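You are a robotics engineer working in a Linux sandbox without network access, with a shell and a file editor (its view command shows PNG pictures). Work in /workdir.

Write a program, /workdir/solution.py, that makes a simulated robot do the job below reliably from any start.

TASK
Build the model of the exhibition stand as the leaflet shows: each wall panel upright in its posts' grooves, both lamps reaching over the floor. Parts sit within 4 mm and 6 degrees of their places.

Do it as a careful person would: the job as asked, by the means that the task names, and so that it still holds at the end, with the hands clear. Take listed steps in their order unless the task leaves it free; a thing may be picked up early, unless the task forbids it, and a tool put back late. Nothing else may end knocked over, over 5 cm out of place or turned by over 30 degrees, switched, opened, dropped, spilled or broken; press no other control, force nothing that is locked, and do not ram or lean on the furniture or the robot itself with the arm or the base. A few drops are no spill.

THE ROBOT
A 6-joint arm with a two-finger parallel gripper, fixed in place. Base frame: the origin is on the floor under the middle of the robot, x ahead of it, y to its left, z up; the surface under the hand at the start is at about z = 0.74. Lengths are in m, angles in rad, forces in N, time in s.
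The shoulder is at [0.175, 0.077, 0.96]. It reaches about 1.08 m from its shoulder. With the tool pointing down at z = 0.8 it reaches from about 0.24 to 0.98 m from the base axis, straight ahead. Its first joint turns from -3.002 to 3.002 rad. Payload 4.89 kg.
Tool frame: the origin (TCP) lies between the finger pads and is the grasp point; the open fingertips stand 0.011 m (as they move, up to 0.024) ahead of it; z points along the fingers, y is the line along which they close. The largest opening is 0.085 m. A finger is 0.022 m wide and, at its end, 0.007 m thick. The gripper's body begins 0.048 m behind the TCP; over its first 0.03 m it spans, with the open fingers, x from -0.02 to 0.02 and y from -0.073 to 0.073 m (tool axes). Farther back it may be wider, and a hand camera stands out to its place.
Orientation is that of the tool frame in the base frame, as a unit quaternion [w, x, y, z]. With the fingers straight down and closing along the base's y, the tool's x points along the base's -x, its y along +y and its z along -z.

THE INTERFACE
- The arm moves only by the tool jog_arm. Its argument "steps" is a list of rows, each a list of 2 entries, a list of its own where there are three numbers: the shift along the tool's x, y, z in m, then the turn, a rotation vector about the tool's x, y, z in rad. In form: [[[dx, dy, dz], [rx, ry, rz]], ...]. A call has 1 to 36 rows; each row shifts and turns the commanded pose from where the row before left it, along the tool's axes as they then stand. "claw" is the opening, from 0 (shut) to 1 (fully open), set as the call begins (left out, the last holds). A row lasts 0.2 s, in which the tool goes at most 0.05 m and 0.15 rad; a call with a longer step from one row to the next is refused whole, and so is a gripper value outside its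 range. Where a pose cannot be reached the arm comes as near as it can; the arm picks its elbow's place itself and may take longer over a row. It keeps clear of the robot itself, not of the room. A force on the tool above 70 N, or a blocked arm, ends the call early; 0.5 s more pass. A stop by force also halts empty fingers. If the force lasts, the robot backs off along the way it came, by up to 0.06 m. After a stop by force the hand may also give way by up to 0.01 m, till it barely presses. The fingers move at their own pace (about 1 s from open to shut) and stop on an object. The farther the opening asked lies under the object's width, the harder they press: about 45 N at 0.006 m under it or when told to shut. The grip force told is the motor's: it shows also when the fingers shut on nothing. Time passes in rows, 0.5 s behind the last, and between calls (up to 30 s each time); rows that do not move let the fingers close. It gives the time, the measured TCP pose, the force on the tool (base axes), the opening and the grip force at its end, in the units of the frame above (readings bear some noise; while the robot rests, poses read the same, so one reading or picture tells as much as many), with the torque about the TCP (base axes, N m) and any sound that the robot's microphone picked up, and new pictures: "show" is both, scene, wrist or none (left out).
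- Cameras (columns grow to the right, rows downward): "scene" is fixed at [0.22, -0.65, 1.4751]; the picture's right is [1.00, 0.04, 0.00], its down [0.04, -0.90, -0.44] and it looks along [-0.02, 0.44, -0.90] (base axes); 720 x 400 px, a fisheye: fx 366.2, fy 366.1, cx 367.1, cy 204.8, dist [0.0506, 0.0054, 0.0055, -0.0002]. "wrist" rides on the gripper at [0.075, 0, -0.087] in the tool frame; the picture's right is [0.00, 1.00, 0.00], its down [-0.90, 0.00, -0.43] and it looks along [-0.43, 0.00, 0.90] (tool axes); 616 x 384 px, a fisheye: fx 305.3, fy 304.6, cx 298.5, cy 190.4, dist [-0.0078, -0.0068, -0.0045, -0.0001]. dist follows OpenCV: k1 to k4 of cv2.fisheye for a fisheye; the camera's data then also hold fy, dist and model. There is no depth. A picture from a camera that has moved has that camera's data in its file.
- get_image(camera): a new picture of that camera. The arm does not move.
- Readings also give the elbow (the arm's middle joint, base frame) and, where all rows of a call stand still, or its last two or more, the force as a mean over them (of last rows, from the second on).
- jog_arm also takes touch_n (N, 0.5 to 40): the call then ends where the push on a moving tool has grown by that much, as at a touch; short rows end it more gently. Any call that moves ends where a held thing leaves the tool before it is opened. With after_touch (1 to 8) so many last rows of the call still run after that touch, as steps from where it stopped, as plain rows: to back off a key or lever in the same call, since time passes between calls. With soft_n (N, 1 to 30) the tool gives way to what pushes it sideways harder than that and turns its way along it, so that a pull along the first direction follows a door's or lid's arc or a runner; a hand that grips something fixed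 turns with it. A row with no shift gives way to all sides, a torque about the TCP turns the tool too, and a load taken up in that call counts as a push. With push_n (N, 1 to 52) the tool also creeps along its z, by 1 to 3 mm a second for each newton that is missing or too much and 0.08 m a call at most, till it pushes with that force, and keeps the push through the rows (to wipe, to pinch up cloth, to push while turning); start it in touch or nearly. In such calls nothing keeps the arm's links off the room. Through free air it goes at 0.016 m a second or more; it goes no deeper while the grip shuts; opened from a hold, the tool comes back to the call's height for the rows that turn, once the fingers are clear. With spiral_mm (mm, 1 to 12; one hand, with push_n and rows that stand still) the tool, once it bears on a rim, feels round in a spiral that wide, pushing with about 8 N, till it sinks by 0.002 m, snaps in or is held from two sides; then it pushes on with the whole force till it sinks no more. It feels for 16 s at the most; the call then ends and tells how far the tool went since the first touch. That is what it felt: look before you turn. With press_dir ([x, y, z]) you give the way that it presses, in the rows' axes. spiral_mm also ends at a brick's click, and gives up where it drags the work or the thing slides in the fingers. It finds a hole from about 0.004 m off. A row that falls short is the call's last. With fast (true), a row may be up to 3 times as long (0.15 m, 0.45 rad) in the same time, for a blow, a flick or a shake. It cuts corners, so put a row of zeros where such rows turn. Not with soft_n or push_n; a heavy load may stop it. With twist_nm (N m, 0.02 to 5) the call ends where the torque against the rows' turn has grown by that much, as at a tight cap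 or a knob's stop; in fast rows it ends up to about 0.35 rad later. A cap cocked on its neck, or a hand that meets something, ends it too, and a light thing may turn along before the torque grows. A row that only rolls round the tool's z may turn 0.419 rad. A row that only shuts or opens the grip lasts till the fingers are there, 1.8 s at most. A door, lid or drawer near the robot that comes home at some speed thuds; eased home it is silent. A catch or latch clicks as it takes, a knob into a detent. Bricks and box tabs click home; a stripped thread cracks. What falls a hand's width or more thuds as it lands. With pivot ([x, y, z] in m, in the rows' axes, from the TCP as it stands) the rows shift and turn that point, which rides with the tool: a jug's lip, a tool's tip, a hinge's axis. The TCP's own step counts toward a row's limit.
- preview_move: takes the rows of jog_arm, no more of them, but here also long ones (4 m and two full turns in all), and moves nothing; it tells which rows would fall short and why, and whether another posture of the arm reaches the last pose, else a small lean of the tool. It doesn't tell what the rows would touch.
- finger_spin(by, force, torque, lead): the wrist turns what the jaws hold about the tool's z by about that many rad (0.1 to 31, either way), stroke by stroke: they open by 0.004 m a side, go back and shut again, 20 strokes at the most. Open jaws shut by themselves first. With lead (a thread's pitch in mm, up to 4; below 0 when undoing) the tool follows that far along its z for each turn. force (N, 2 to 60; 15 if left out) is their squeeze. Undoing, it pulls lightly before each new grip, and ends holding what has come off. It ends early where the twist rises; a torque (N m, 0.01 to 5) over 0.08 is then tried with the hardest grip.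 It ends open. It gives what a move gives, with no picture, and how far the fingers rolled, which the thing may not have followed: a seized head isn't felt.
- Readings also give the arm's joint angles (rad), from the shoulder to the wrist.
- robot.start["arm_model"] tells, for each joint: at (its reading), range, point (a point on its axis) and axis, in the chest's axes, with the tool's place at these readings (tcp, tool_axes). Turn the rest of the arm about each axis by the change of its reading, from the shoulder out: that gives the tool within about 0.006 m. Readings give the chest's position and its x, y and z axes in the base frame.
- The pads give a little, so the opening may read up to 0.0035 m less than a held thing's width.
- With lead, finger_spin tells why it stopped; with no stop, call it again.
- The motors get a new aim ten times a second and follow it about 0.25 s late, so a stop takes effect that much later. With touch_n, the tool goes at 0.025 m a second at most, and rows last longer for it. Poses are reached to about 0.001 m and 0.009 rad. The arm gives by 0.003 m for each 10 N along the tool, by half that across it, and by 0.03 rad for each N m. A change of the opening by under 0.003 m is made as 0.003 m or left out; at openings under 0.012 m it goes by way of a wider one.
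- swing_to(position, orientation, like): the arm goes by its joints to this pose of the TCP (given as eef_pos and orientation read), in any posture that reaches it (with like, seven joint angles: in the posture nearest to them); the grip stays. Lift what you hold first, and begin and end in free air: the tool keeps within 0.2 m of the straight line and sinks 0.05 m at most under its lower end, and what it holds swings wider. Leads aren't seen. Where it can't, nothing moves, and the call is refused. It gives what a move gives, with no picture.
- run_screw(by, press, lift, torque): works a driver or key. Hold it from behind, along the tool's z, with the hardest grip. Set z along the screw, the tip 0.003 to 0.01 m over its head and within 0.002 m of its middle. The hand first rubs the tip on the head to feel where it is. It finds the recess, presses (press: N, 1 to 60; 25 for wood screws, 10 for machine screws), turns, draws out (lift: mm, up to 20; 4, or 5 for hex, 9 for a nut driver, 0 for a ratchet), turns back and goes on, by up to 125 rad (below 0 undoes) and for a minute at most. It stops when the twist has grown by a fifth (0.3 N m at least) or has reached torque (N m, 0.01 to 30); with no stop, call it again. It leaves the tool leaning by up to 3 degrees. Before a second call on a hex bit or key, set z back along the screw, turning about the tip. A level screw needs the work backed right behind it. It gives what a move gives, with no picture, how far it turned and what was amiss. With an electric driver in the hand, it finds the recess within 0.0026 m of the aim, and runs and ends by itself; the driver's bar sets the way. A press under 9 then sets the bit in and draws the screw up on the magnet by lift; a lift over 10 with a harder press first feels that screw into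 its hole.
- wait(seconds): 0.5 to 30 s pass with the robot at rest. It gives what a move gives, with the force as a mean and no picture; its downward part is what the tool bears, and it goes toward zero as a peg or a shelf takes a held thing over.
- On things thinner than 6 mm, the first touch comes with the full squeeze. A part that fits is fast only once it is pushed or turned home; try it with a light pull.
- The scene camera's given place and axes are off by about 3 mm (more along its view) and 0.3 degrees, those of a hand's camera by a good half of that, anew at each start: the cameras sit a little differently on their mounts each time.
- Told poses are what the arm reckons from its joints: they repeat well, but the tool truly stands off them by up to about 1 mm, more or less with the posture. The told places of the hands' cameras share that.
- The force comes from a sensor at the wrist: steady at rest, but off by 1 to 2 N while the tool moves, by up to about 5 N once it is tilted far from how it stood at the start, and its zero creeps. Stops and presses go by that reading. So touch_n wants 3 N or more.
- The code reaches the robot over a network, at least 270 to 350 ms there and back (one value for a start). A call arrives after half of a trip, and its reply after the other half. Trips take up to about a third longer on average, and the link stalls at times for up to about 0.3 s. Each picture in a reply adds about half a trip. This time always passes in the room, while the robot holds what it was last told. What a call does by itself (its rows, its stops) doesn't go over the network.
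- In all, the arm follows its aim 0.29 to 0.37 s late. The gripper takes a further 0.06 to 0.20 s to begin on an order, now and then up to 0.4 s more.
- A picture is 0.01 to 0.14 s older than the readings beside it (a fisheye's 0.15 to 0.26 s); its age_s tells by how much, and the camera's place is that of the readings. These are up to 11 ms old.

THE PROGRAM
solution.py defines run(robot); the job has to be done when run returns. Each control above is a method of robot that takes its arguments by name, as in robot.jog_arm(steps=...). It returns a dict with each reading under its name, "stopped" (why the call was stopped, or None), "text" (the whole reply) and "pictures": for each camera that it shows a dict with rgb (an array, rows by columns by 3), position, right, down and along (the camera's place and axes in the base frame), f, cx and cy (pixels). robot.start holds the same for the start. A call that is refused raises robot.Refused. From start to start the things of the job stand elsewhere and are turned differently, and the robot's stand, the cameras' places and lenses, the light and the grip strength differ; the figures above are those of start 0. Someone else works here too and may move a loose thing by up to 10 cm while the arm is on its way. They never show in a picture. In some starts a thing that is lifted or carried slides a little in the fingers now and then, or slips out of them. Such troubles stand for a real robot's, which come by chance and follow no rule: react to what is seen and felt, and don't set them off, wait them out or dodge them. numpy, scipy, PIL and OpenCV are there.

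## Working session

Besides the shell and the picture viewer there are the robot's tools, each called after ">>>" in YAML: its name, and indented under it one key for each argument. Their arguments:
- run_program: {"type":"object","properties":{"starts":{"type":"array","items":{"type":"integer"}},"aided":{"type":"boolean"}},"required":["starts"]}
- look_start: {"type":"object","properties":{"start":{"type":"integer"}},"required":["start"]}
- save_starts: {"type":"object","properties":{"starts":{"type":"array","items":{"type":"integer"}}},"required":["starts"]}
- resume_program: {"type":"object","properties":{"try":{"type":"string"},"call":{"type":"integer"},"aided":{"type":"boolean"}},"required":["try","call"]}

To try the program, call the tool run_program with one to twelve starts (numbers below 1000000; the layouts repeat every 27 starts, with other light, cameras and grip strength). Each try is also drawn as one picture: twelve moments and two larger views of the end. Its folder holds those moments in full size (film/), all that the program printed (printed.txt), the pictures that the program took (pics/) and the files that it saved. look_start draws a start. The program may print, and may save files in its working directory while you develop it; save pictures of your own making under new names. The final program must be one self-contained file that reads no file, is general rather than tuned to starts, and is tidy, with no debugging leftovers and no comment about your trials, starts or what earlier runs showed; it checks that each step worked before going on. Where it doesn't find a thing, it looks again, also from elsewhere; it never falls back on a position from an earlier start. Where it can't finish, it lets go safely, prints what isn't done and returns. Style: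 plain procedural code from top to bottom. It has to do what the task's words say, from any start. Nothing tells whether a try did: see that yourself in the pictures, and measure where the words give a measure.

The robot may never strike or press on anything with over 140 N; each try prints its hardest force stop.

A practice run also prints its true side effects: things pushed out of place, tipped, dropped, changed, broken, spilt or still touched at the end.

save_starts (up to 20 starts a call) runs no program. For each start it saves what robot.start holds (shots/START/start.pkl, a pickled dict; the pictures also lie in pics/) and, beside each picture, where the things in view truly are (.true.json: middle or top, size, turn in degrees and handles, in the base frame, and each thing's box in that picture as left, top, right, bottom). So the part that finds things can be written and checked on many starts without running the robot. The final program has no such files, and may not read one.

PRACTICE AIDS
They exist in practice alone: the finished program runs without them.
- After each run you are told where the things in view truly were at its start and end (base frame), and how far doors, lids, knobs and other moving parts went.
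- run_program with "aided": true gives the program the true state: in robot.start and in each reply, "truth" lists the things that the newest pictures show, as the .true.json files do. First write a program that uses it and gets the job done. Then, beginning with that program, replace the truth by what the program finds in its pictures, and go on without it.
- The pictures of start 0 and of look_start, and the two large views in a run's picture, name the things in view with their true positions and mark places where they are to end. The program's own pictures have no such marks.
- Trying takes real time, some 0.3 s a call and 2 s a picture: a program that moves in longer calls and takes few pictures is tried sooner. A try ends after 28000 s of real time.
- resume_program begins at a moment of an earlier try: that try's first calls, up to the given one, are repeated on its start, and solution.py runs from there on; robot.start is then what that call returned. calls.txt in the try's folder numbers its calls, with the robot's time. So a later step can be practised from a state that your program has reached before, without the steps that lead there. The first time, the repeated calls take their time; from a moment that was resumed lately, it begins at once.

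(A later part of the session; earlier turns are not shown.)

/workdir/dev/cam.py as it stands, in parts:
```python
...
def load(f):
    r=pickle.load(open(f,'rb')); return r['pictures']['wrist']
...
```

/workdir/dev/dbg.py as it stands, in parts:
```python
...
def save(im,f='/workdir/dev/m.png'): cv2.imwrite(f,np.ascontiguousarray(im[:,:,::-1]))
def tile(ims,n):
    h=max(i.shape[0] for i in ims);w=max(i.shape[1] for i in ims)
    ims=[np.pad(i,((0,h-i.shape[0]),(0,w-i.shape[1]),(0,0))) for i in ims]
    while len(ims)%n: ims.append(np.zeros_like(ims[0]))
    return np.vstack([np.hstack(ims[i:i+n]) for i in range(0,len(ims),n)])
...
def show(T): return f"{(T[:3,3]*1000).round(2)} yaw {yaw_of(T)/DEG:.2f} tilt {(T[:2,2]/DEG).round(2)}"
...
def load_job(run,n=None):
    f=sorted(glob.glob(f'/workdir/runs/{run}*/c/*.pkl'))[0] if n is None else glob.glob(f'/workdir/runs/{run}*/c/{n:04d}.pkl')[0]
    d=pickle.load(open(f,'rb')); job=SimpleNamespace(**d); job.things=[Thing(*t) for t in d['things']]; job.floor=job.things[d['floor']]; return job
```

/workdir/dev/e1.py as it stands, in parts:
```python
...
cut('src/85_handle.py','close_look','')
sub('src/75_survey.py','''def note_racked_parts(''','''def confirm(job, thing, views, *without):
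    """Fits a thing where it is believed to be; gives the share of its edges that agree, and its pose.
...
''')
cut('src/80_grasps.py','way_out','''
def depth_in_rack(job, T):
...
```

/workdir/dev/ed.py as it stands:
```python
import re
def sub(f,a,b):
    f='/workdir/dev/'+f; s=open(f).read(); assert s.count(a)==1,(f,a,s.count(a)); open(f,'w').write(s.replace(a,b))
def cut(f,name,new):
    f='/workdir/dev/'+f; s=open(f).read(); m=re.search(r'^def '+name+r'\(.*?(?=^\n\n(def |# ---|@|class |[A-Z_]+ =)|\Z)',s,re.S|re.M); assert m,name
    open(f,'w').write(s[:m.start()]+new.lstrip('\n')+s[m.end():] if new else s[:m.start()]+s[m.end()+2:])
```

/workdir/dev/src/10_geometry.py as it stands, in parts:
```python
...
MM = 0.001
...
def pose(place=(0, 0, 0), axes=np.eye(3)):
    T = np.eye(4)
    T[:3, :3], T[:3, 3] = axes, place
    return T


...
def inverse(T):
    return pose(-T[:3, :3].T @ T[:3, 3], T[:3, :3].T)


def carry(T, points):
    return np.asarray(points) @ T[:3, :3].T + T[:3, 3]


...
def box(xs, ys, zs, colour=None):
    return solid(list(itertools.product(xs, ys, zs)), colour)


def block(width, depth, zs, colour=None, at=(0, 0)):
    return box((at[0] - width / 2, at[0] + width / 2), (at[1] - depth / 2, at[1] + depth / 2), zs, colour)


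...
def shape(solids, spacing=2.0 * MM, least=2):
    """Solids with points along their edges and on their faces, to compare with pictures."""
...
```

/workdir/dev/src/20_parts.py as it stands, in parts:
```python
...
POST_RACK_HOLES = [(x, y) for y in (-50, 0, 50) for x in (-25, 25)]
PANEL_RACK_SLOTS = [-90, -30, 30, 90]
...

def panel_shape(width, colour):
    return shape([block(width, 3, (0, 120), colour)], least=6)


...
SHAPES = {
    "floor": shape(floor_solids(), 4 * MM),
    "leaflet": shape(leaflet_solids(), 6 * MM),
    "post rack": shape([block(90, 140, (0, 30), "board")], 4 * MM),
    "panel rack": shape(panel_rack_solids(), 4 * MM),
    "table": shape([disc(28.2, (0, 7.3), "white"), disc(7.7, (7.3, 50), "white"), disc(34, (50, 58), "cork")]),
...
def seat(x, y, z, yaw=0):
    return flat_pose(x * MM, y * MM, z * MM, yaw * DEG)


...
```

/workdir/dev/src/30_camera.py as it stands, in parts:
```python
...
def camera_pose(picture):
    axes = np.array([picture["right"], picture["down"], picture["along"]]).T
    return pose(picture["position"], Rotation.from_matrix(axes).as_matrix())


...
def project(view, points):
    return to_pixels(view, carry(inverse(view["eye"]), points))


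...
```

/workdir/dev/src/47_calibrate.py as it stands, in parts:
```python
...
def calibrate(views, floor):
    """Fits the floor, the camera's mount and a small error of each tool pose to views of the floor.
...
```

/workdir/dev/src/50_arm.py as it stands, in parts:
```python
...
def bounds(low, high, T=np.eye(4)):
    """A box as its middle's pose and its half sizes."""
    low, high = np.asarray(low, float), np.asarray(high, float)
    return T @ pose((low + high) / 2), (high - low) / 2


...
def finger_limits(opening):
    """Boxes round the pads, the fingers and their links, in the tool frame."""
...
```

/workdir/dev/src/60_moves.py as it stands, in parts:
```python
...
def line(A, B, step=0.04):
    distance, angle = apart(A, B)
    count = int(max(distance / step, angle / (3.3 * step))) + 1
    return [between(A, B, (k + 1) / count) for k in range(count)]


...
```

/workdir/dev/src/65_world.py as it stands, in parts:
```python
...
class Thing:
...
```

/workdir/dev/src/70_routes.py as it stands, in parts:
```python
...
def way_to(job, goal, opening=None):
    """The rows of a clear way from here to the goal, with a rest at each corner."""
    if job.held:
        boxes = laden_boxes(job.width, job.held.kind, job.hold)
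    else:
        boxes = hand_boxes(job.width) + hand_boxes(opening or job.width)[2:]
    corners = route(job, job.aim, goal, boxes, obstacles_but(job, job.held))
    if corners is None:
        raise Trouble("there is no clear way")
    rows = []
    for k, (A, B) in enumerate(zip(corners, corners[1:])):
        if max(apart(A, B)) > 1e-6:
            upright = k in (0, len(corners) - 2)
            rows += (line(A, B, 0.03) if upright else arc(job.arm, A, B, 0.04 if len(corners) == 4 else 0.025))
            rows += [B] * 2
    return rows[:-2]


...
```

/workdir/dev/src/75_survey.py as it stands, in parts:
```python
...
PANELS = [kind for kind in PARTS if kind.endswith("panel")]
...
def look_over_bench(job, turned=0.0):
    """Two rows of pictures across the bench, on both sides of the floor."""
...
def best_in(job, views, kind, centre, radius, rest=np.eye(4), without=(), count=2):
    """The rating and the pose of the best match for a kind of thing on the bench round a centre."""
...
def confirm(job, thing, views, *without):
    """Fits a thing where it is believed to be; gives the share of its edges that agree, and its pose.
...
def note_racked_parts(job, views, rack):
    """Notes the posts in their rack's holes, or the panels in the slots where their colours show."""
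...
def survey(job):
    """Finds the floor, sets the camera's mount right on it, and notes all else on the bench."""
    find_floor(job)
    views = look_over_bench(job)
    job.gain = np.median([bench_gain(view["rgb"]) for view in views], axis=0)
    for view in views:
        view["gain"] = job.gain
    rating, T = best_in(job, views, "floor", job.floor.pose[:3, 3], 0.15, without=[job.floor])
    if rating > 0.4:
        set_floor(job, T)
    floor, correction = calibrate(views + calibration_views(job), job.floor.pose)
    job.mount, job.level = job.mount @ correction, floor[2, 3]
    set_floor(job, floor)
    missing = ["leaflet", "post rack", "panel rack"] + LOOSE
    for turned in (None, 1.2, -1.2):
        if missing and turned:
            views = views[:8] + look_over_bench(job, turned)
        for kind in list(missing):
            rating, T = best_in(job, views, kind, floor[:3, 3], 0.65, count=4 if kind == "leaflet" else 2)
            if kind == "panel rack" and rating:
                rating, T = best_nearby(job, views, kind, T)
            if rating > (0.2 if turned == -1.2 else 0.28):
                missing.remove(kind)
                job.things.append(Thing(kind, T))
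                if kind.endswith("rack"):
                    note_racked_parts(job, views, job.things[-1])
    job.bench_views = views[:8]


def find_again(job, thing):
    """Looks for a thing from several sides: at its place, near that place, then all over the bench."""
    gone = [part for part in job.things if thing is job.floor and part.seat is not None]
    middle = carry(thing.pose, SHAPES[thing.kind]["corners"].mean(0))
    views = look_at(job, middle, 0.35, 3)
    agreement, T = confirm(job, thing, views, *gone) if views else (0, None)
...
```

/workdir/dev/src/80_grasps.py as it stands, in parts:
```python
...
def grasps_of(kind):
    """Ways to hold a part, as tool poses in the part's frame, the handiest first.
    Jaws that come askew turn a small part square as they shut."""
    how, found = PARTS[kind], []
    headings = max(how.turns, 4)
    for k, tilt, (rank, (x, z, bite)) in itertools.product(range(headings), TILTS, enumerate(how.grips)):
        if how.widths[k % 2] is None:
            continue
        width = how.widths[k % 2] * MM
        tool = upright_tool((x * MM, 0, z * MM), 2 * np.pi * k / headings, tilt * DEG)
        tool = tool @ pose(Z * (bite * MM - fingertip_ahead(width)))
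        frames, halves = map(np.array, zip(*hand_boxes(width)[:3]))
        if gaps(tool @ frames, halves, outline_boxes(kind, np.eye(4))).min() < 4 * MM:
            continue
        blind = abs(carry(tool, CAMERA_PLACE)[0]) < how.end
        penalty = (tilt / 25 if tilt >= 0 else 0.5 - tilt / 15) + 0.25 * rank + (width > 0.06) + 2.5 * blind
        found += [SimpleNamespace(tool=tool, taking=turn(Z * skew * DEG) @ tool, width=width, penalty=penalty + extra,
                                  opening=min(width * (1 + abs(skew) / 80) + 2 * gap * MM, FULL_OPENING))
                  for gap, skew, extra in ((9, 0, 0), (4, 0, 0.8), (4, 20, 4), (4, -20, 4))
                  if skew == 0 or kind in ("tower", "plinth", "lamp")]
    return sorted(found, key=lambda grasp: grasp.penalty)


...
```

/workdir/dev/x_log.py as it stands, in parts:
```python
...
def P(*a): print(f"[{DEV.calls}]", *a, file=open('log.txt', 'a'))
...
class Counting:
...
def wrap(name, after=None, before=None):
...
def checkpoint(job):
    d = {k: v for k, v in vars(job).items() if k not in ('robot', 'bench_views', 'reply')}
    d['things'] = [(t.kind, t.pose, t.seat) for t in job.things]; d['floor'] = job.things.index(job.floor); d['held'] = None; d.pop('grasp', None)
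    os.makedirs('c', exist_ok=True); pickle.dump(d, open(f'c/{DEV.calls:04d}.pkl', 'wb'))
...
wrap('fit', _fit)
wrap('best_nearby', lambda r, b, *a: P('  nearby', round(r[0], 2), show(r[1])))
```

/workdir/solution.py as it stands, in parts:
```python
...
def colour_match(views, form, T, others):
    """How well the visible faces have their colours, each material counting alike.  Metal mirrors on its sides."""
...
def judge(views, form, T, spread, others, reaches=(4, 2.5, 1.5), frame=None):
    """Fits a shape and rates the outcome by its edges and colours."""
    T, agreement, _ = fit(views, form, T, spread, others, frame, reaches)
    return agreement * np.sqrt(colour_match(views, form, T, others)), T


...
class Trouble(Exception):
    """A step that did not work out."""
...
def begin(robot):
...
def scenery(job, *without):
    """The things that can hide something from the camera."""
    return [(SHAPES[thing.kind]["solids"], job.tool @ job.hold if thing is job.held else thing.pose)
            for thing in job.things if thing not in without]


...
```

>>> resume_program:
  try: "020_start205"
  call: 18
  aided: true

```text
start 205: the program ran to its end; ended at 92 s after 8 calls; force stops 0; side effects: sm post4 is still touched; picture: runs/021_start205/film.png
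truly, at the start (base frame, m): model floor middle [0.692, -0.348, 0.754], turned 45.0 degrees; grooved post middle [0.52, -0.491, 0.821], turned -135.0 degrees; grooved post middle [0.484, -0.527, 0.821], turned -135.0 degrees; grooved post middle [0.555, -0.527, 0.821], turned -135.0 degrees; grooved post middle [0.52, -0.562, 0.821], turned -135.0 degrees; grooved post middle [0.591, -0.562, 0.821], turned -135.0 degrees; grooved post middle [0.555, -0.597, 0.821], turned -135.0 degrees; white wall panel middle [0.836, -0.029, 0.804], turned -135.0 degrees; orange wall panel middle [0.878, -0.072, 0.804], turned -135.0 degrees; teal wall panel middle [0.921, -0.114, 0.804], turned -135.0 degrees; purple wall panel middle [0.96, -0.154, 0.804], turned -135.0 degrees; model counter middle [0.622, -0.592, 0.766], turned -116.0 degrees; model plinth middle [0.373, -0.456, 0.765], turned 167.0 degrees; model tower middle [0.443, -0.71, 0.778], turned -45.0 degrees; model table middle [0.476, -0.421, 0.769], turned 38.0 degrees; fascia beam middle [0.635, -0.134, 0.751], turned 38.0 degrees
truly, at the end (base frame, m): model floor middle [0.692, -0.348, 0.754], turned 45.0 degrees; grooved post middle [0.52, -0.491, 0.821], turned -135.0 degrees; grooved post middle [0.484, -0.527, 0.821], turned -135.0 degrees; grooved post middle [0.555, -0.527, 0.821], turned -135.0 degrees; grooved post middle [0.52, -0.562, 0.821], turned -135.0 degrees; grooved post middle [0.59, -0.562, 0.821], turned -135.0 degrees; grooved post middle [0.555, -0.597, 0.821], turned -135.0 degrees; white wall panel middle [0.836, -0.029, 0.804], turned -135.0 degrees; orange wall panel middle [0.878, -0.072, 0.804], turned -135.0 degrees; teal wall panel middle [0.921, -0.114, 0.804], turned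 -135.0 degrees; purple wall panel middle [0.96, -0.154, 0.804], turned -135.0 degrees; model counter middle [0.622, -0.592, 0.766], turned -116.0 degrees; model plinth middle [0.373, -0.456, 0.765], turned 167.0 degrees; model tower middle [0.443, -0.71, 0.778], turned -45.0 degrees; model table middle [0.476, -0.421, 0.769], turned 38.0 degrees; fascia beam middle [0.635, -0.134, 0.751], turned 38.0 degrees
time_s: 86.1
eef_pos: [0.6238, -0.5935, 0.8075]
orientation: [-0.02, 0.971, -0.224, -0.082]
contact_force: [-0.1, 0.2, 0.4]
ft_torque: [-0.02, -0.06, 0.02]
grip_width: 0.0824
finger_force: 0.0
joint angles: [-0.951, 1.059, 0.0, 0.789, 1.698, 1.649, 2.649]
elbow: [0.2812, -0.2981, 1.1679]
joints allow a turn about the tool's z of: [0.349, -5.585]
chest position: [0.0001, 0.0001, 0.9601]
chest axes: [[1.0, 0.0, 0.0], [0.0, 1.0, 0.0], [0.0, 0.0, 1.0]]
stopped in row 13: the force on the tool change
short [-0.02 -0.21 -8.62] [-0.09 -0.17  0.13]
[ 0.13 -0.16 -8.54] [-0.11 -0.28  0.13] [ 0.11 -0.27 -3.87] [ 0.04 -0.24  0.02] [-62.3  -11.16  -0.93]
[ 0.15 -0.16 -8.44] [-0.03 -0.42  0.13] [-0.5  -0.51 -6.  ] [ 0.03 -0.3   0.03] [-50.25  -5.36   4.65]
[-0.63 -0.44 -8.21] [-0.05 -0.53  0.13] [-0.14 -0.14 -7.49] [ 0.12 -0.4   0.03] [-53.61 -16.33   1.34]
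```

```bash
cd /workdir/dev; ls ../runs/021_start205/pics; cat > t31.py <<'EOF'
from dbg import *
import json
job=load_job('020_start205')
q=[-0.02, 0.971, -0.224, -0.082]; T=pose((0.6238,-0.5935,0.8075),Rotation.from_quat(q[1:]+q[:1]).as_matrix())
for t in job.things:
    if t.kind=='post':
        c=carry(inverse(T)@t.pose,[(x*.0077,y*.0077,.154) for x in(-1,1) for y in (-1,1)])
        if np.abs(c[:,0]).min()<.07: print((c*1e3).round(1))
im=cv2.imread(sorted(glob.glob('/workdir/runs/021_start205/pics/*scene.png'))[-1])[:,:,::-1]
im2=cv2.imread('/workdir/start0/pics/000_scene.png')[:,:,::-1]
save(tile([im,im2],2))
EOF
python3 t31.py
```

```text
027_wrist.json
027_wrist.png
031_wrist.json
031_wrist.png
038_scene.json
038_scene.png
038_wrist.json
038_wrist.png
[[-62.4 -23.4 -80.8]
 [-48.1 -18.4 -83.3]
 [-67.4  -8.8 -80. ]
 [-53.   -3.8 -82.5]]
[[-78.5  23.9 -78.2]
 [-64.2  28.9 -80.6]
 [-83.5  38.4 -77.4]
 [-69.1  43.4 -79.8]]
```

View /workdir/dev/m.png

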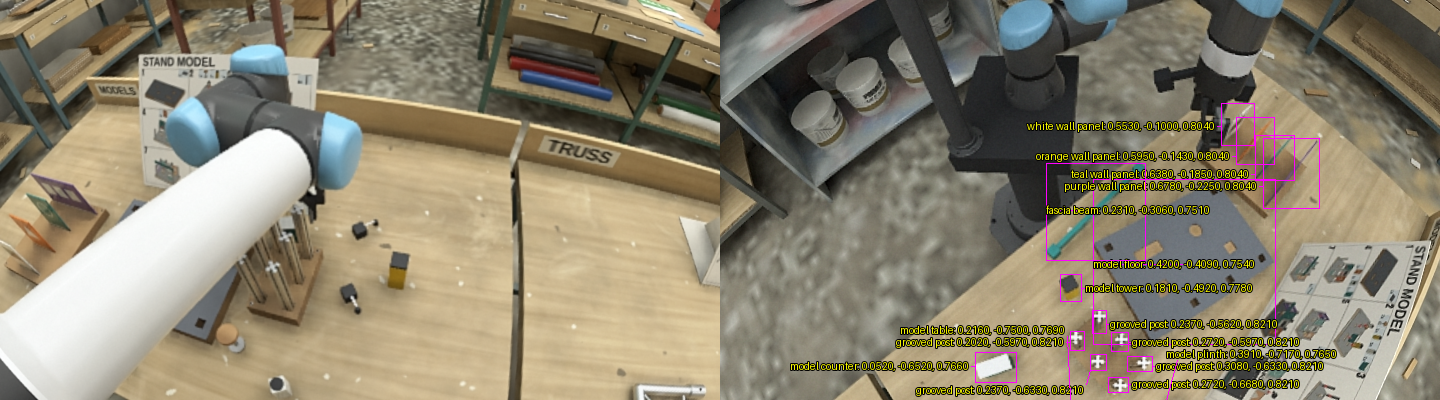

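```bash
cd /workdir/dev; cat > t31.py <<'EOF'
from dbg import *
ims=[]
for s in (0,1,10,110,112,114,117,118):
    try: st=pickle.load(open(f'/workdir/shots/{s}/start.pkl','rb'))
    except: continue
    c=st['pictures']['scene']; v=dict(rgb=c['rgb'],eye=camera_pose(c),focal=np.array([c['f'],c['fy']]),centre=np.array([c['cx'],c['cy']]),lens=np.r_[c['dist'][::-1],1.0])
    T=pose(st['eef_pos'],Rotation.from_matrix(np.transpose(st['arm_model']['tool_axes'])).as_matrix())
    mid=project(v,carry(T,(0,0,-.08))); z=3.2; size=440
    M=np.array([[z,0,size/2-z*mid[0]],[0,z,size/2-z*mid[1]]]); im=cv2.warpAffine(v['rgb'],M,(size,size),flags=cv2.INTER_CUBIC); im=(255*(im/255)**.5).astype(np.uint8)
    for r,zz,col in ((.04,-.083,(255,0,0)),(.055,-.083,(0,255,0))):
        for a in np.arange(0,6.28,.2):
            q=project(v,carry(T,(r*np.cos(a),r*np.sin(a),zz)))@M[:,:2].T+M[:,2]; cv2.circle(im,(int(q[0]),int(q[1])),1,col,-1)
    ims.append(im); print(s,carry(inverse(T),v['eye'][:3,3]))
save(tile(ims[:3],3))
EOF
python3 t31.py; ls /workdir/shots | tr '\n' ' '
```

```text
0 [ 0.1757 -0.3891 -0.4761]
1 [ 0.1597  0.5107 -0.4583]
10 [-0.0415  0.2112 -0.2833]
0 1 10 11 12 13 14 15 16 17 18 19 2 20 21 22 23 24 25 26 3 4 5 6 7 8 9 
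```

View /workdir/dev/m.png

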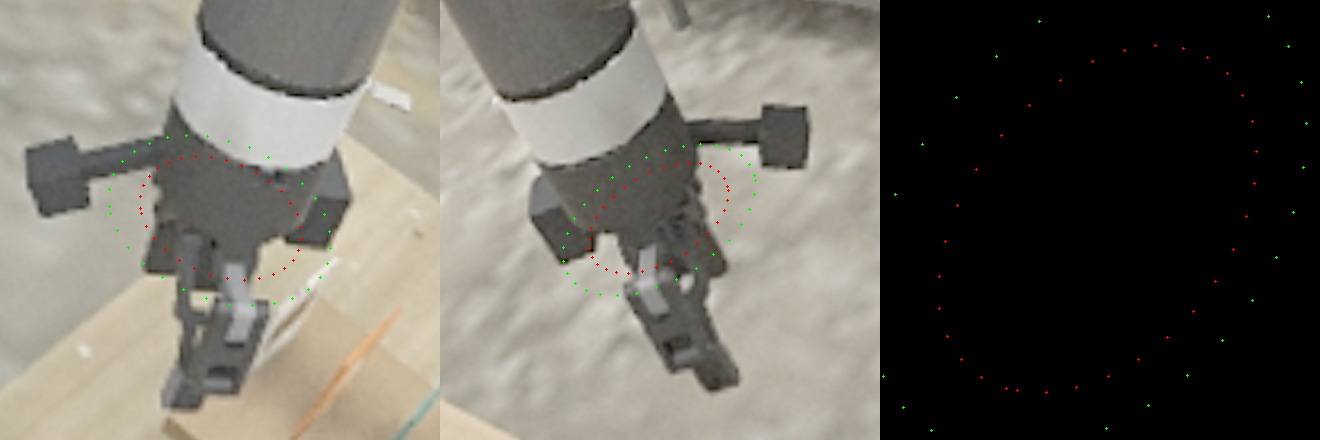

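```bash
cd /workdir/dev; cat > t31.py <<'EOF'
from dbg import *
ims=[]; L=[]
for s in range(27):
    st=pickle.load(open(f'/workdir/shots/{s}/start.pkl','rb'))
    c=st['pictures']['scene']; v=dict(rgb=c['rgb'],eye=camera_pose(c),focal=np.array([c['f'],c['fy']]),centre=np.array([c['cx'],c['cy']]),lens=np.r_[c['dist'][::-1],1.0])
    T=pose(st['eef_pos'],Rotation.from_matrix(np.transpose(st['arm_model']['tool_axes'])).as_matrix())
    mid=project(v,carry(T,(-.045,0,-.1))); e=carry(inverse(T),v['eye'][:3,3])
    if (mid>15).all() and (mid<(705,385)).all(): L.append((s,v,T,mid,e)); print(s,e.round(2),end='; ')
def draw(v,T,mid,B,z=6,size=350):
    M=np.array([[z,0,size/2-z*mid[0]],[0,z,size/2-z*mid[1]]]); im=cv2.warpAffine(v['rgb'],M,(size,size),flags=cv2.INTER_CUBIC); im=(255*np.clip(im/180,0,1)**.6).astype(np.uint8)
    for b in B:
      for i,j,_,_ in b['edges']:
        q=project(v,carry(T,b['corners'][[i,j]]))@M[:,:2].T+M[:,2]; cv2.line(im,tuple(map(int,q[0])),tuple(map(int,q[1])),(255,0,0),1)
    return im
B=[box((-66,-34),(-23,23),(-118,-80))]
L.sort(key=lambda l:np.arctan2(l[4][1],-l[4][0]))
pick=[L[i] for i in np.linspace(0,len(L)-1,8).astype(int)]
print([p[0] for p in pick])
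save(tile([draw(v,T,mid,B,6*np.linalg.norm(e)/.62) for s,v,T,mid,e in pick],4))
EOF
python3 t31.py
```

```text
0 [ 0.18 -0.39 -0.48]; 1 [ 0.16  0.51 -0.46]; 2 [ 0.17  0.38 -0.31]; 4 [ 0.51  0.64 -0.42]; 9 [ 0.21  0.31 -0.46]; 16 [ 0.16  0.7  -0.39]; 17 [-0.    0.2  -0.28]; 25 [ 0.02 -0.52 -0.42]; 26 [ 0.13  0.2  -0.39]; [0, 25, 17, 16, 1, 2, 26, 4]
```

View /workdir/dev/m.png

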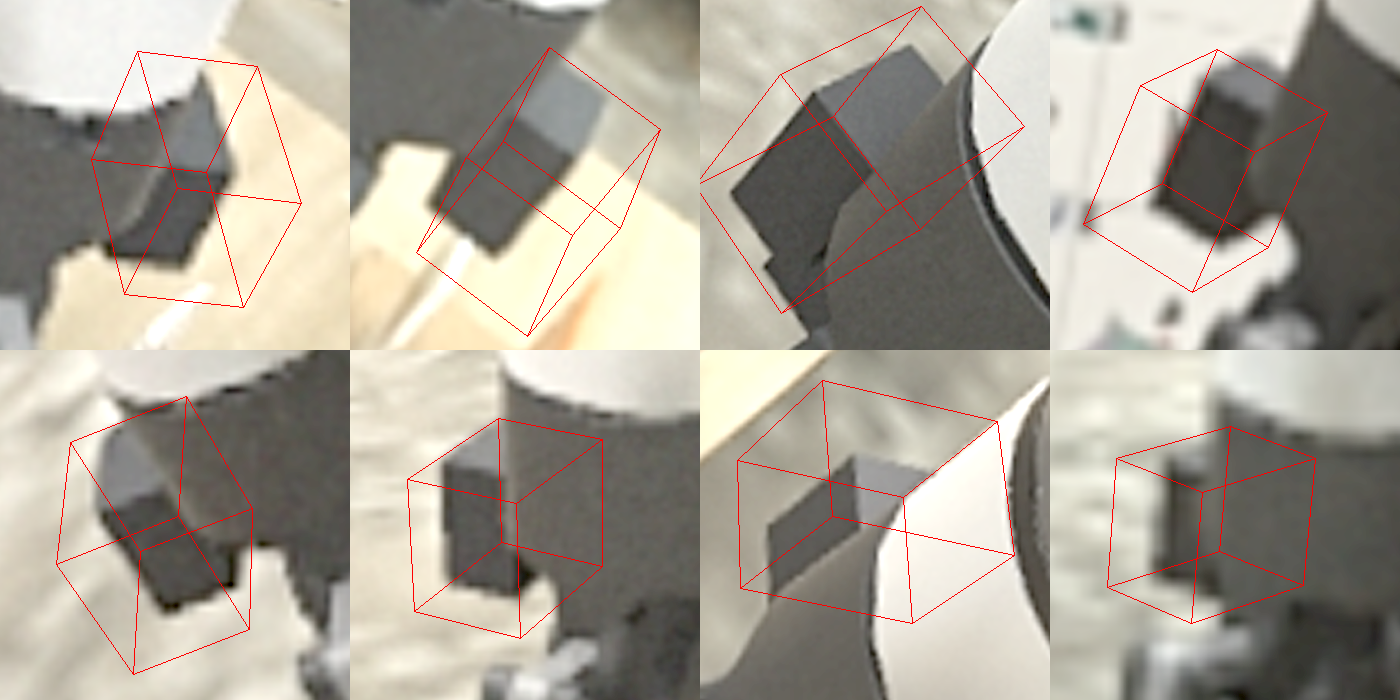

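```bash
cd /workdir/dev; python3 - <<'EOF'
import glob,re
for f in sorted(glob.glob('../runs/0[12][09]_*/printed.txt')):
    kind=None
    for l in open(f):
        if '=====' in l: kind=l.split('=====')[1].rsplit(None,2)[0]
        if '  hold' in l:
            x=list(map(float,re.findall(r'-?\d+\.\d*',l.split('hold')[1])))
            if max(map(abs,x[1:4]))>2.5 or max(map(abs,x[4:]))>2 or x[0]<0.5: print(f[8:20],kind,l.strip())
        if 'best' in l and kind: print(f[8:20],kind,l.strip())
EOF
```

```text
019_start0/p  table [53]   best table 0.63 [ 151.5 -832.1  740.3] yaw 174.7 tilt [0. 0.]
019_start0/p  post [108]   best post 0.06 [ 421.5 -552.5  741.4] yaw -108.0 tilt [-0. -0.]
019_start0/p  post [112]   best post 0.07 [ 422.  -552.   741.5] yaw -21.9 tilt [-0.  0.]
019_start0/p  post [117]   best post 0.06 [ 374.8 -718.8  743.5] yaw 74.6 tilt [0. 0.]
019_start0/p  post [121]   best post 0.07 [ 422.8 -551.8  740.7] yaw -117.1 tilt [ 0. -0.]
019_start0/p  post [126]   best post 0.06 [ 423.  -552.   741.5] yaw -114.1 tilt [-0. -0.]
019_start0/p  post [130]   best post 0.07 [ 425.6 -707.4  739.6] yaw -58.8 tilt [-0. -0.]
019_start0/p  post [135]   best post 0.05 [ 375.  -719.8  742.5] yaw 159.1 tilt [0. 0.]
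019_start0/p  post [139]   best post 0.07 [ 421.7 -552.4  740.8] yaw -107.2 tilt [-0. -0.]
019_start0/p  post [144]   best post 0.06 [ 423.  -551.7  741.2] yaw -22.5 tilt [ 0. -0.]
019_start0/p  post [148]   best post 0.07 [ 422.2 -552.9  740.6] yaw -109.6 tilt [ 0. -0.]
019_start0/p  post [153]   best post 0.07 [ 422.6 -552.5  740.8] yaw -109.0 tilt [-0. -0.]
019_start0/p  post [157]   best post 0.06 [ 421.9 -552.5  740.3] yaw -22.6 tilt [0. 0.]
019_start0/p  post [162]   best post 0.06 [ 375.1 -721.2  743.1] yaw 63.7 tilt [0. 0.]
019_start0/p  post [166]   best post 0.06 [ 422.3 -552.4  741.1] yaw -112.3 tilt [-0.  0.]
019_start0/p  post [171]   best post 0.07 [ 425.3 -704.5  738.6] yaw -58.2 tilt [-0. -0.]
019_start0/p  post [175]   best post 0.06 [ 422.4 -553.2  740.3] yaw -18.1 tilt [0. 0.]
019_start0/p  post [180]   best post 0.07 [ 422.  -552.1  741.6] yaw -113.1 tilt [0. 0.]
019_start0/p  post [184]   best post 0.07 [ 425.4 -707.1  739. ] yaw -63.6 tilt [0. 0.]
019_start0/p  post [189]   best post 0.08 [ 422.5 -552.6  740.5] yaw -109.8 tilt [0. 0.]
019_start0/p  post [193]   best post 0.06 [ 422.4 -552.8  740.5] yaw -108.4 tilt [-0. -0.]
019_start0/p  post [198]   best post 0.07 [ 392.5 -677.6  739.8] yaw -25.4 tilt [-0. -0.]
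019_start0/p  post [202]   best post 0.06 [ 423.1 -552.8  741.4] yaw -26.8 tilt [-0.  0.]
019_start0/p  post [207]   best post 0.05 [ 423.9 -551.3  740.7] yaw -104.9 tilt [0. 0.]
019_start0/p  post [211]   best post 0.06 [ 392.2 -677.2  740.1] yaw 155.6 tilt [-0.  0.]
019_start0/p  post [216]   best post 0.06 [ 419.8 -551.7  741.7] yaw 72.1 tilt [-0.  0.]
019_start0/p  post [220]   best post 0.06 [ 422.1 -552.4  740.1] yaw -110.0 tilt [-0. -0.]
019_start0/p  post [225]   best post 0.06 [ 391.9 -677.3  740.1] yaw -26.2 tilt [-0. -0.]
019_start0/p  post [229]   best post 0.07 [ 423.2 -552.3  739.5] yaw -106.9 tilt [-0.  0.]
019_start0/p  post [234]   best post 0.06 [ 422.7 -552.3  741. ] yaw -111.2 tilt [-0.  0.]
019_start0/p  post [238]   best post 0.08 [ 425.4 -704.7  738.6] yaw -54.4 tilt [-0. -0.]
019_start0/p  teal panel [243]   best teal panel 0
019_start0/p  teal panel [251]   best teal panel 0.11 [ 220.7 -280.5  739.9] yaw 48.3 tilt [-0.  0.]
019_start0/p  teal panel [255]   best teal panel 0
019_start0/p  teal panel [263]   best teal panel 0.1 [ 264.6 -254.2  739.6] yaw 49.5 tilt [ 0. -0.]
019_start0/p  teal panel [268]   best teal panel 0
019_start0/p  teal panel [272]   best teal panel 0
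019_start0/p  teal panel [280]   best teal panel 0.08 [ 152.4 -362.1  740. ] yaw 48.7 tilt [-0.  0.]
019_start0/p  teal panel [285]   best teal panel 0
019_start0/p  teal panel [289]   best teal panel 0
019_start0/p  white panel [294]   best white panel 0.04 [ 404.6 -238.4  739.9] yaw -84.4 tilt [-0. -0.]
019_start0/p  white panel [302]   best white panel 0.2 [-171.5 -924.9  741. ] yaw 46.9 tilt [-0.  0.]
019_start0/p  white panel [307]   best white panel 0.03 [ 407.4 -237.3  740.6] yaw -82.4 tilt [-0. -0.]
019_start0/p  white panel [345]   hold 0.9 [-2.1  -0.    5.87] [-0.01  0.72  0.02]
019_start0/p  orange panel [366]   best orange panel 0
019_start0/p  orange panel [375]   hold 0.56 [-4.11  0.31 -4.4 ] [0.06 6.17 0.07]
019_start1/p  white panel [275]   best white panel 0
019_start1/p  white panel [283]   best white panel 0.18 [1004.8  -99.3  740. ] yaw 132.6 tilt [0. 0.]
019_start1/p  white panel [288]   best white panel 0
019_start1/p  white panel [292]   best white panel 0
019_start1/p  white panel [300]   best white panel 0.17 [1005.1  -99.3  740.2] yaw 132.4 tilt [ 0. -0.]
019_start1/p  white panel [305]   best white panel 0
019_start1/p  white panel [313]   best white panel 0.2 [995.  -87.4 738.6] yaw 133.7 tilt [0. 0.]
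019_start1/p  orange panel [318]   best orange panel 0
019_start1/p  orange panel [326]   best orange panel 0
019_start1/p  orange panel [330]   best orange panel 0
019_start1/p  orange panel [338]   best orange panel 0
019_start1/p  orange panel [343]   best orange panel 0
019_start1/p  orange panel [351]   best orange panel 0
019_start1/p  purple panel [380]   best purple panel 0
019_start1/p  purple panel [384]   best purple panel 0
019_start1/p  purple panel [389]   best purple panel 0
019_start1/p  purple panel [393]   best purple panel 0
019_start1/p  purple panel [398]   best purple panel 0
019_start10/  orange panel [240]   best orange panel 0
019_start10/  white panel [269]   best white panel 0
019_start10/  white panel [273]   best white panel 0
019_start10/  white panel [281]   best white panel 0.23 [1039.5 -149.6  741.3] yaw 134.9 tilt [-0. -0.]
019_start10/  white panel [286]   best white panel 0
019_start10/  white panel [290]   best white panel 0
019_start10/  white panel [295]   best white panel 0
019_start10/  white panel [299]   best white panel 0
019_start10/  white panel [307]   best white panel 0.19 [888.  522.2 740.5] yaw -28.2 tilt [ 0. -0.]
019_start10/  teal panel [312]   best teal panel 0.01 [201.9 490.9 740.2] yaw -45.6 tilt [-0.  0.]
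019_start10/  teal panel [316]   best teal panel 0.02 [202.  490.1 739.5] yaw -46.2 tilt [ 0. -0.]
019_start10/  teal panel [321]   best teal panel 0.02 [204.1 487.9 740.4] yaw -44.5 tilt [ 0. -0.]
019_start10/  teal panel [325]   best teal panel 0.02 [202.8 488.8 740.1] yaw -45.4 tilt [-0. -0.]
019_start10/  teal panel [330]   best teal panel 0.01 [201.8 490.1 740.5] yaw -45.5 tilt [ 0. -0.]
019_start10/  teal panel [334]   best teal panel 0.01 [205.6 489.7 740. ] yaw -49.0 tilt [0. 0.]
019_start10/  purple panel [343]   hold 0.93 [-1.47  0.3   0.55] [-0.01  3.76  0.07]
020_start202  tower [59]   hold 0.63 [0.15 0.39 3.77] [-0.11 -0.5   0.06]
020_start202  post [154]   hold 0.47 [-0.16  0.37  0.19] [-0.31  0.09  0.53]
020_start202  post [157]   best floor 0.67 [570.2 723.1 740.3] yaw 110.7 tilt [-0.1  0. ]
020_start202  post [160]   hold 0.3 [ 0.09 -0.93  0.14] [ 0.02  0.37 -0.11]
020_start202  post [169]   hold 0.25 [ 0.94 -0.86  1.  ] [-0.14 -0.2   0.17]
020_start202  post [182]   best post 0.16 [627.2 945.7 740.7] yaw -145.9 tilt [-0.  0.]
020_start202  post [190]   best post 0.14 [  -9.  1143.9  740.1] yaw -159.4 tilt [-0. -0.]
020_start202  post [195]   best post 0.14 [755.5 788.2 739.3] yaw -21.0 tilt [-0.  0.]
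020_start202  post [203]   best post 0.22 [982.4  86.2 739.7] yaw 137.0 tilt [-0.1 -0.1]
020_start202  post [208]   best post 0.13 [755.2 787.7 739.3] yaw -23.3 tilt [-0.  0.]
020_start202  post [216]   best post 0.17 [723.3 802.6 741. ] yaw 4.6 tilt [-0.  0.]
020_start203  orange panel [234]   hold 0.95 [0.38 0.33 6.62] [ 0.06 -0.38 -0.02]
020_start209  counter [24]   best counter 0.61 [468.9 263.5 740.7] yaw 170.6 tilt [-0. -0.]
020_start209  orange panel [211]   hold 0.92 [0.42 0.   3.55] [-0.05 -0.21 -0.03]
```

```bash
cd /workdir/dev; cat >> dbg.py <<'EOF'
def survey_job(run):
    """the job as after the calibration, with the bench views"""
    job=load_job(run); fs=sorted(glob.glob(f'/workdir/runs/{run}*/v/*.pkl')); V=[]
    n0=int(sorted(glob.glob(f'/workdir/runs/{run}*/c/*.pkl'))[0][-8:-4])
    for f in fs:
        if int(f[-8:-4])>n0: break
        v=pickle.load(open(f,'rb'))
        if not v['things']: continue
        v['rgb']=cv2.imdecode(v['png'],1); v['gain']=job.gain; V.append(v)
    calibrate(V[:15],job.floor.pose)
    job.true=job.things; job.things=[job.floor]
    return job,V[:8]
EOF
cat > t32.py <<'EOF'
from dbg import *
import time
posts=[block(15.4,15.4,(30,158),'metal',at) for at in POST_RACK_HOLES]
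SHAPES['full']=shape(SHAPES['post rack']['solids']+posts,4*MM)
for run in sorted(glob.glob('/workdir/runs/020_*'))[:4]:
    run=run.split('/')[-1]; job,V=survey_job(run); t=time.time()
    job.things+=[t_ for t_ in job.true if t_.kind=='leaflet']
    r,T=best_in(job,V,'full',job.floor.pose[:3,3],.65); print(run,'full',round(r,2),show(T),round(time.time()-t))
    for T in [T]+[t_.pose for t_ in job.true if t_.kind=='post rack']:
        job.things=job.things[:2]+[Thing('post rack',T)]; note_racked_parts(job,V,job.things[-1])
        print('   ',[round(float(confirm(job,p,V)[0]),2) for p in job.things[3:]])
EOF
python3 t32.py
```

```text
020_start200 full 0.48 [756.07 396.54 738.37] yaw -44.87 tilt [0.08 0.03] 2
    [0.71, 0.68, 0.65, 0.68, 0.64, 0.68]
    [0.13, 0.26, 0.11, 0.26, 0.14, 0.3]
020_start201 full 0.49 [756.7  395.56 739.83] yaw -45.04 tilt [0.02 0.01] 1
    [0.67, 0.67, 0.6, 0.65, 0.62, 0.64]
    [0.67, 0.67, 0.6, 0.65, 0.63, 0.64]
020_start202 full 0.48 [720.24 502.36 739.21] yaw -44.89 tilt [0.05 0.09] 2
    [0.63, 0.68, 0.58, 0.68, 0.61, 0.67]
    [0.62, 0.68, 0.58, 0.68, 0.62, 0.67]
020_start203 full 0.42 [756.81 395.62 739.61] yaw -44.85 tilt [-0. -0.] 2
    [0.68, 0.67, 0.61, 0.65, 0.56, 0.64]
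    [0.64, 0.56, 0.65, 0.61, 0.67, 0.69]
```

```bash
cd /workdir/dev; cat > e2.py <<'EOF'
from ed import *
sub('src/20_parts.py','''def panel_shape(''','''def post_rack_solids(filled):
    posts = [block(15.4, 15.4, (30, 158), "metal", at) for at in POST_RACK_HOLES if filled]
    return [block(90, 140, (0, 30), "board")] + posts


def panel_shape(''')
sub('src/20_parts.py','''    "post rack": shape([block(90, 140, (0, 30), "board")], 4 * MM),
''','''    "post rack": shape(post_rack_solids(False), 4 * MM),
    "filled post rack": shape(post_rack_solids(True), 4 * MM),
''')
cut('src/50_arm.py','hand_boxes','''
def body_boxes(opening):
    """The gripper's body, the camera, the housing opposite to it and the knuckles, in the tool frame."""
    return [bounds((-0.040, -0.045, -0.300), (0.040, 0.045, -0.075)),
            bounds((0.035, -0.023, -0.130), (0.100, 0.023, -0.078)),
            bounds((-0.058, -0.022, -0.120), (-0.035, 0.022, -0.081)),
            bounds((-0.020, -0.066 - opening / 10, -0.100), (0.020, 0.066 + opening / 10, -0.048))]


def hand_boxes(opening):
    return body_boxes(opening) + [bounds(low, high) for low, high in finger_limits(opening)]
''')
sub('src/70_routes.py','hand_boxes(opening or job.width)[2:]','hand_boxes(opening or job.width)[3:]')
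sub('src/80_grasps.py','hand_boxes(width)[:3]','body_boxes(width)')
cut('src/75_survey.py','note_racked_parts','''
def note_posts(job, views):
    """Notes the posts' rack with the posts in its holes; gives how well they show."""
    rating, rack = best_in(job, views, "filled post rack", job.floor.pose[:3, 3], 0.65)
    if not rating:
        return 0
    posts = [Thing("post", rack @ seat(x, y, 4)) for x, y in POST_RACK_HOLES]
    job.things += [Thing("post rack", rack), *posts]
    return np.mean([confirm(job, post, views)[0] for post in posts])


def note_panels(job, views):
    """Notes the panels' rack with the panels in the slots where their colours show; gives how well they show.
    The rack is nearly square and easily taken a quarter turn wrong, so it is fitted again from several starts."""
    rating, rack = best_in(job, views, "panel rack", job.floor.pose[:3, 3], 0.65)
    if not rating:
        return 0
    guesses = [rack @ seat(x, y, 0, yaw) for x, y in ((0, 0), (10, 10), (10, -10), (-10, 10), (-10, -10))
               for yaw in (0, 90)]
    _, rack = max((judge(views, SHAPES["panel rack"], T, (4, 4, 1, 0.1, 0.1, 3), scenery(job)) for T in guesses),
                  key=lambda found: found[0])
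    panels = [Thing("white panel", rack @ seat(0, y, 4)) for y in PANEL_RACK_SLOTS]
    job.things += [Thing("panel rack", rack), *panels]
    match = {(panel, kind): colour_match(views, SHAPES[kind], panel.pose, scenery(job, panel))
             for panel in panels for kind in PANELS}
    order = max(itertools.permutations(PANELS), key=lambda kinds: sum(match[pair] for pair in zip(panels, kinds)))
    for panel, kind in zip(panels, order):
        panel.kind = kind
    agreements = []
    for panel in panels:
        agreement, panel.pose = confirm(job, panel, views)
        agreements.append(agreement)
    return np.mean(agreements)


def note(job, views, kind, least):
    """Adds a thing of this kind to what is known, if the views show one well enough."""
    known = list(job.things)
    if kind.endswith("rack"):
        shown = (note_posts if kind == "post rack" else note_panels)(job, views) > least + 0.2
    else:
        rating, T = best_in(job, views, kind, job.floor.pose[:3, 3], 0.65, count=4 if kind == "leaflet" else 2)
        job.things.append(Thing(kind, T))
        shown = rating > least
    if not shown:
        job.things = known
    return shown
''')
cut('src/75_survey.py','best_nearby','')
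s=open('src/75_survey.py').read()
a=s.index('    for turned in (None, 1.2, -1.2):'); b=s.index('    job.bench_views = views[:8]')
s=s[:a]+'''    job.bench_views = views
    for turned, least in ((None, 0.3), (1.2, 0.28), (-1.2, 0.2)):
        if missing and turned:
            views = job.bench_views + look_over_bench(job, turned)
        missing = [kind for kind in missing if not note(job, views, kind, least)]
    if missing:
        raise Trouble(f"the {missing[0]} is not to be seen")
'''+s[b+len('    job.bench_views = views[:8]\n'):]
open('src/75_survey.py','w').write(s)
sub('x_log.py',"wrap('best_nearby', lambda r, b, *a: P('  nearby', round(r[0], 2), show(r[1])))\n","")
sub('x_log.py',"if k not in ('robot', 'bench_views', 'reply')}","if k not in ('robot', 'bench_views', 'reply', 'grasp')}")
EOF
python3 e2.py; cat > x_t.py <<'EOF'

def run(robot):
    robot = Counting(robot)
    job = begin(robot)
    survey(job)
    checkpoint(job)
EOF
python3 build.py x_log.py x_t.py; python3 -c "exec(open('/workdir/solution.py').read())"; sed -n '/^def survey/,/^def find_again/p' src/75_survey.py | tail -16
```

```text
    if rating > 0.4:
        set_floor(job, T)
    floor, correction = calibrate(views + calibration_views(job), job.floor.pose)
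    job.mount, job.level = job.mount @ correction, floor[2, 3]
    set_floor(job, floor)
    missing = ["leaflet", "post rack", "panel rack"] + LOOSE
    job.bench_views = views
    for turned, least in ((None, 0.3), (1.2, 0.28), (-1.2, 0.2)):
        if missing and turned:
            views = job.bench_views + look_over_bench(job, turned)
        missing = [kind for kind in missing if not note(job, views, kind, least)]
    if missing:
        raise Trouble(f"the {missing[0]} is not to be seen")


def find_again(job, thing):
```

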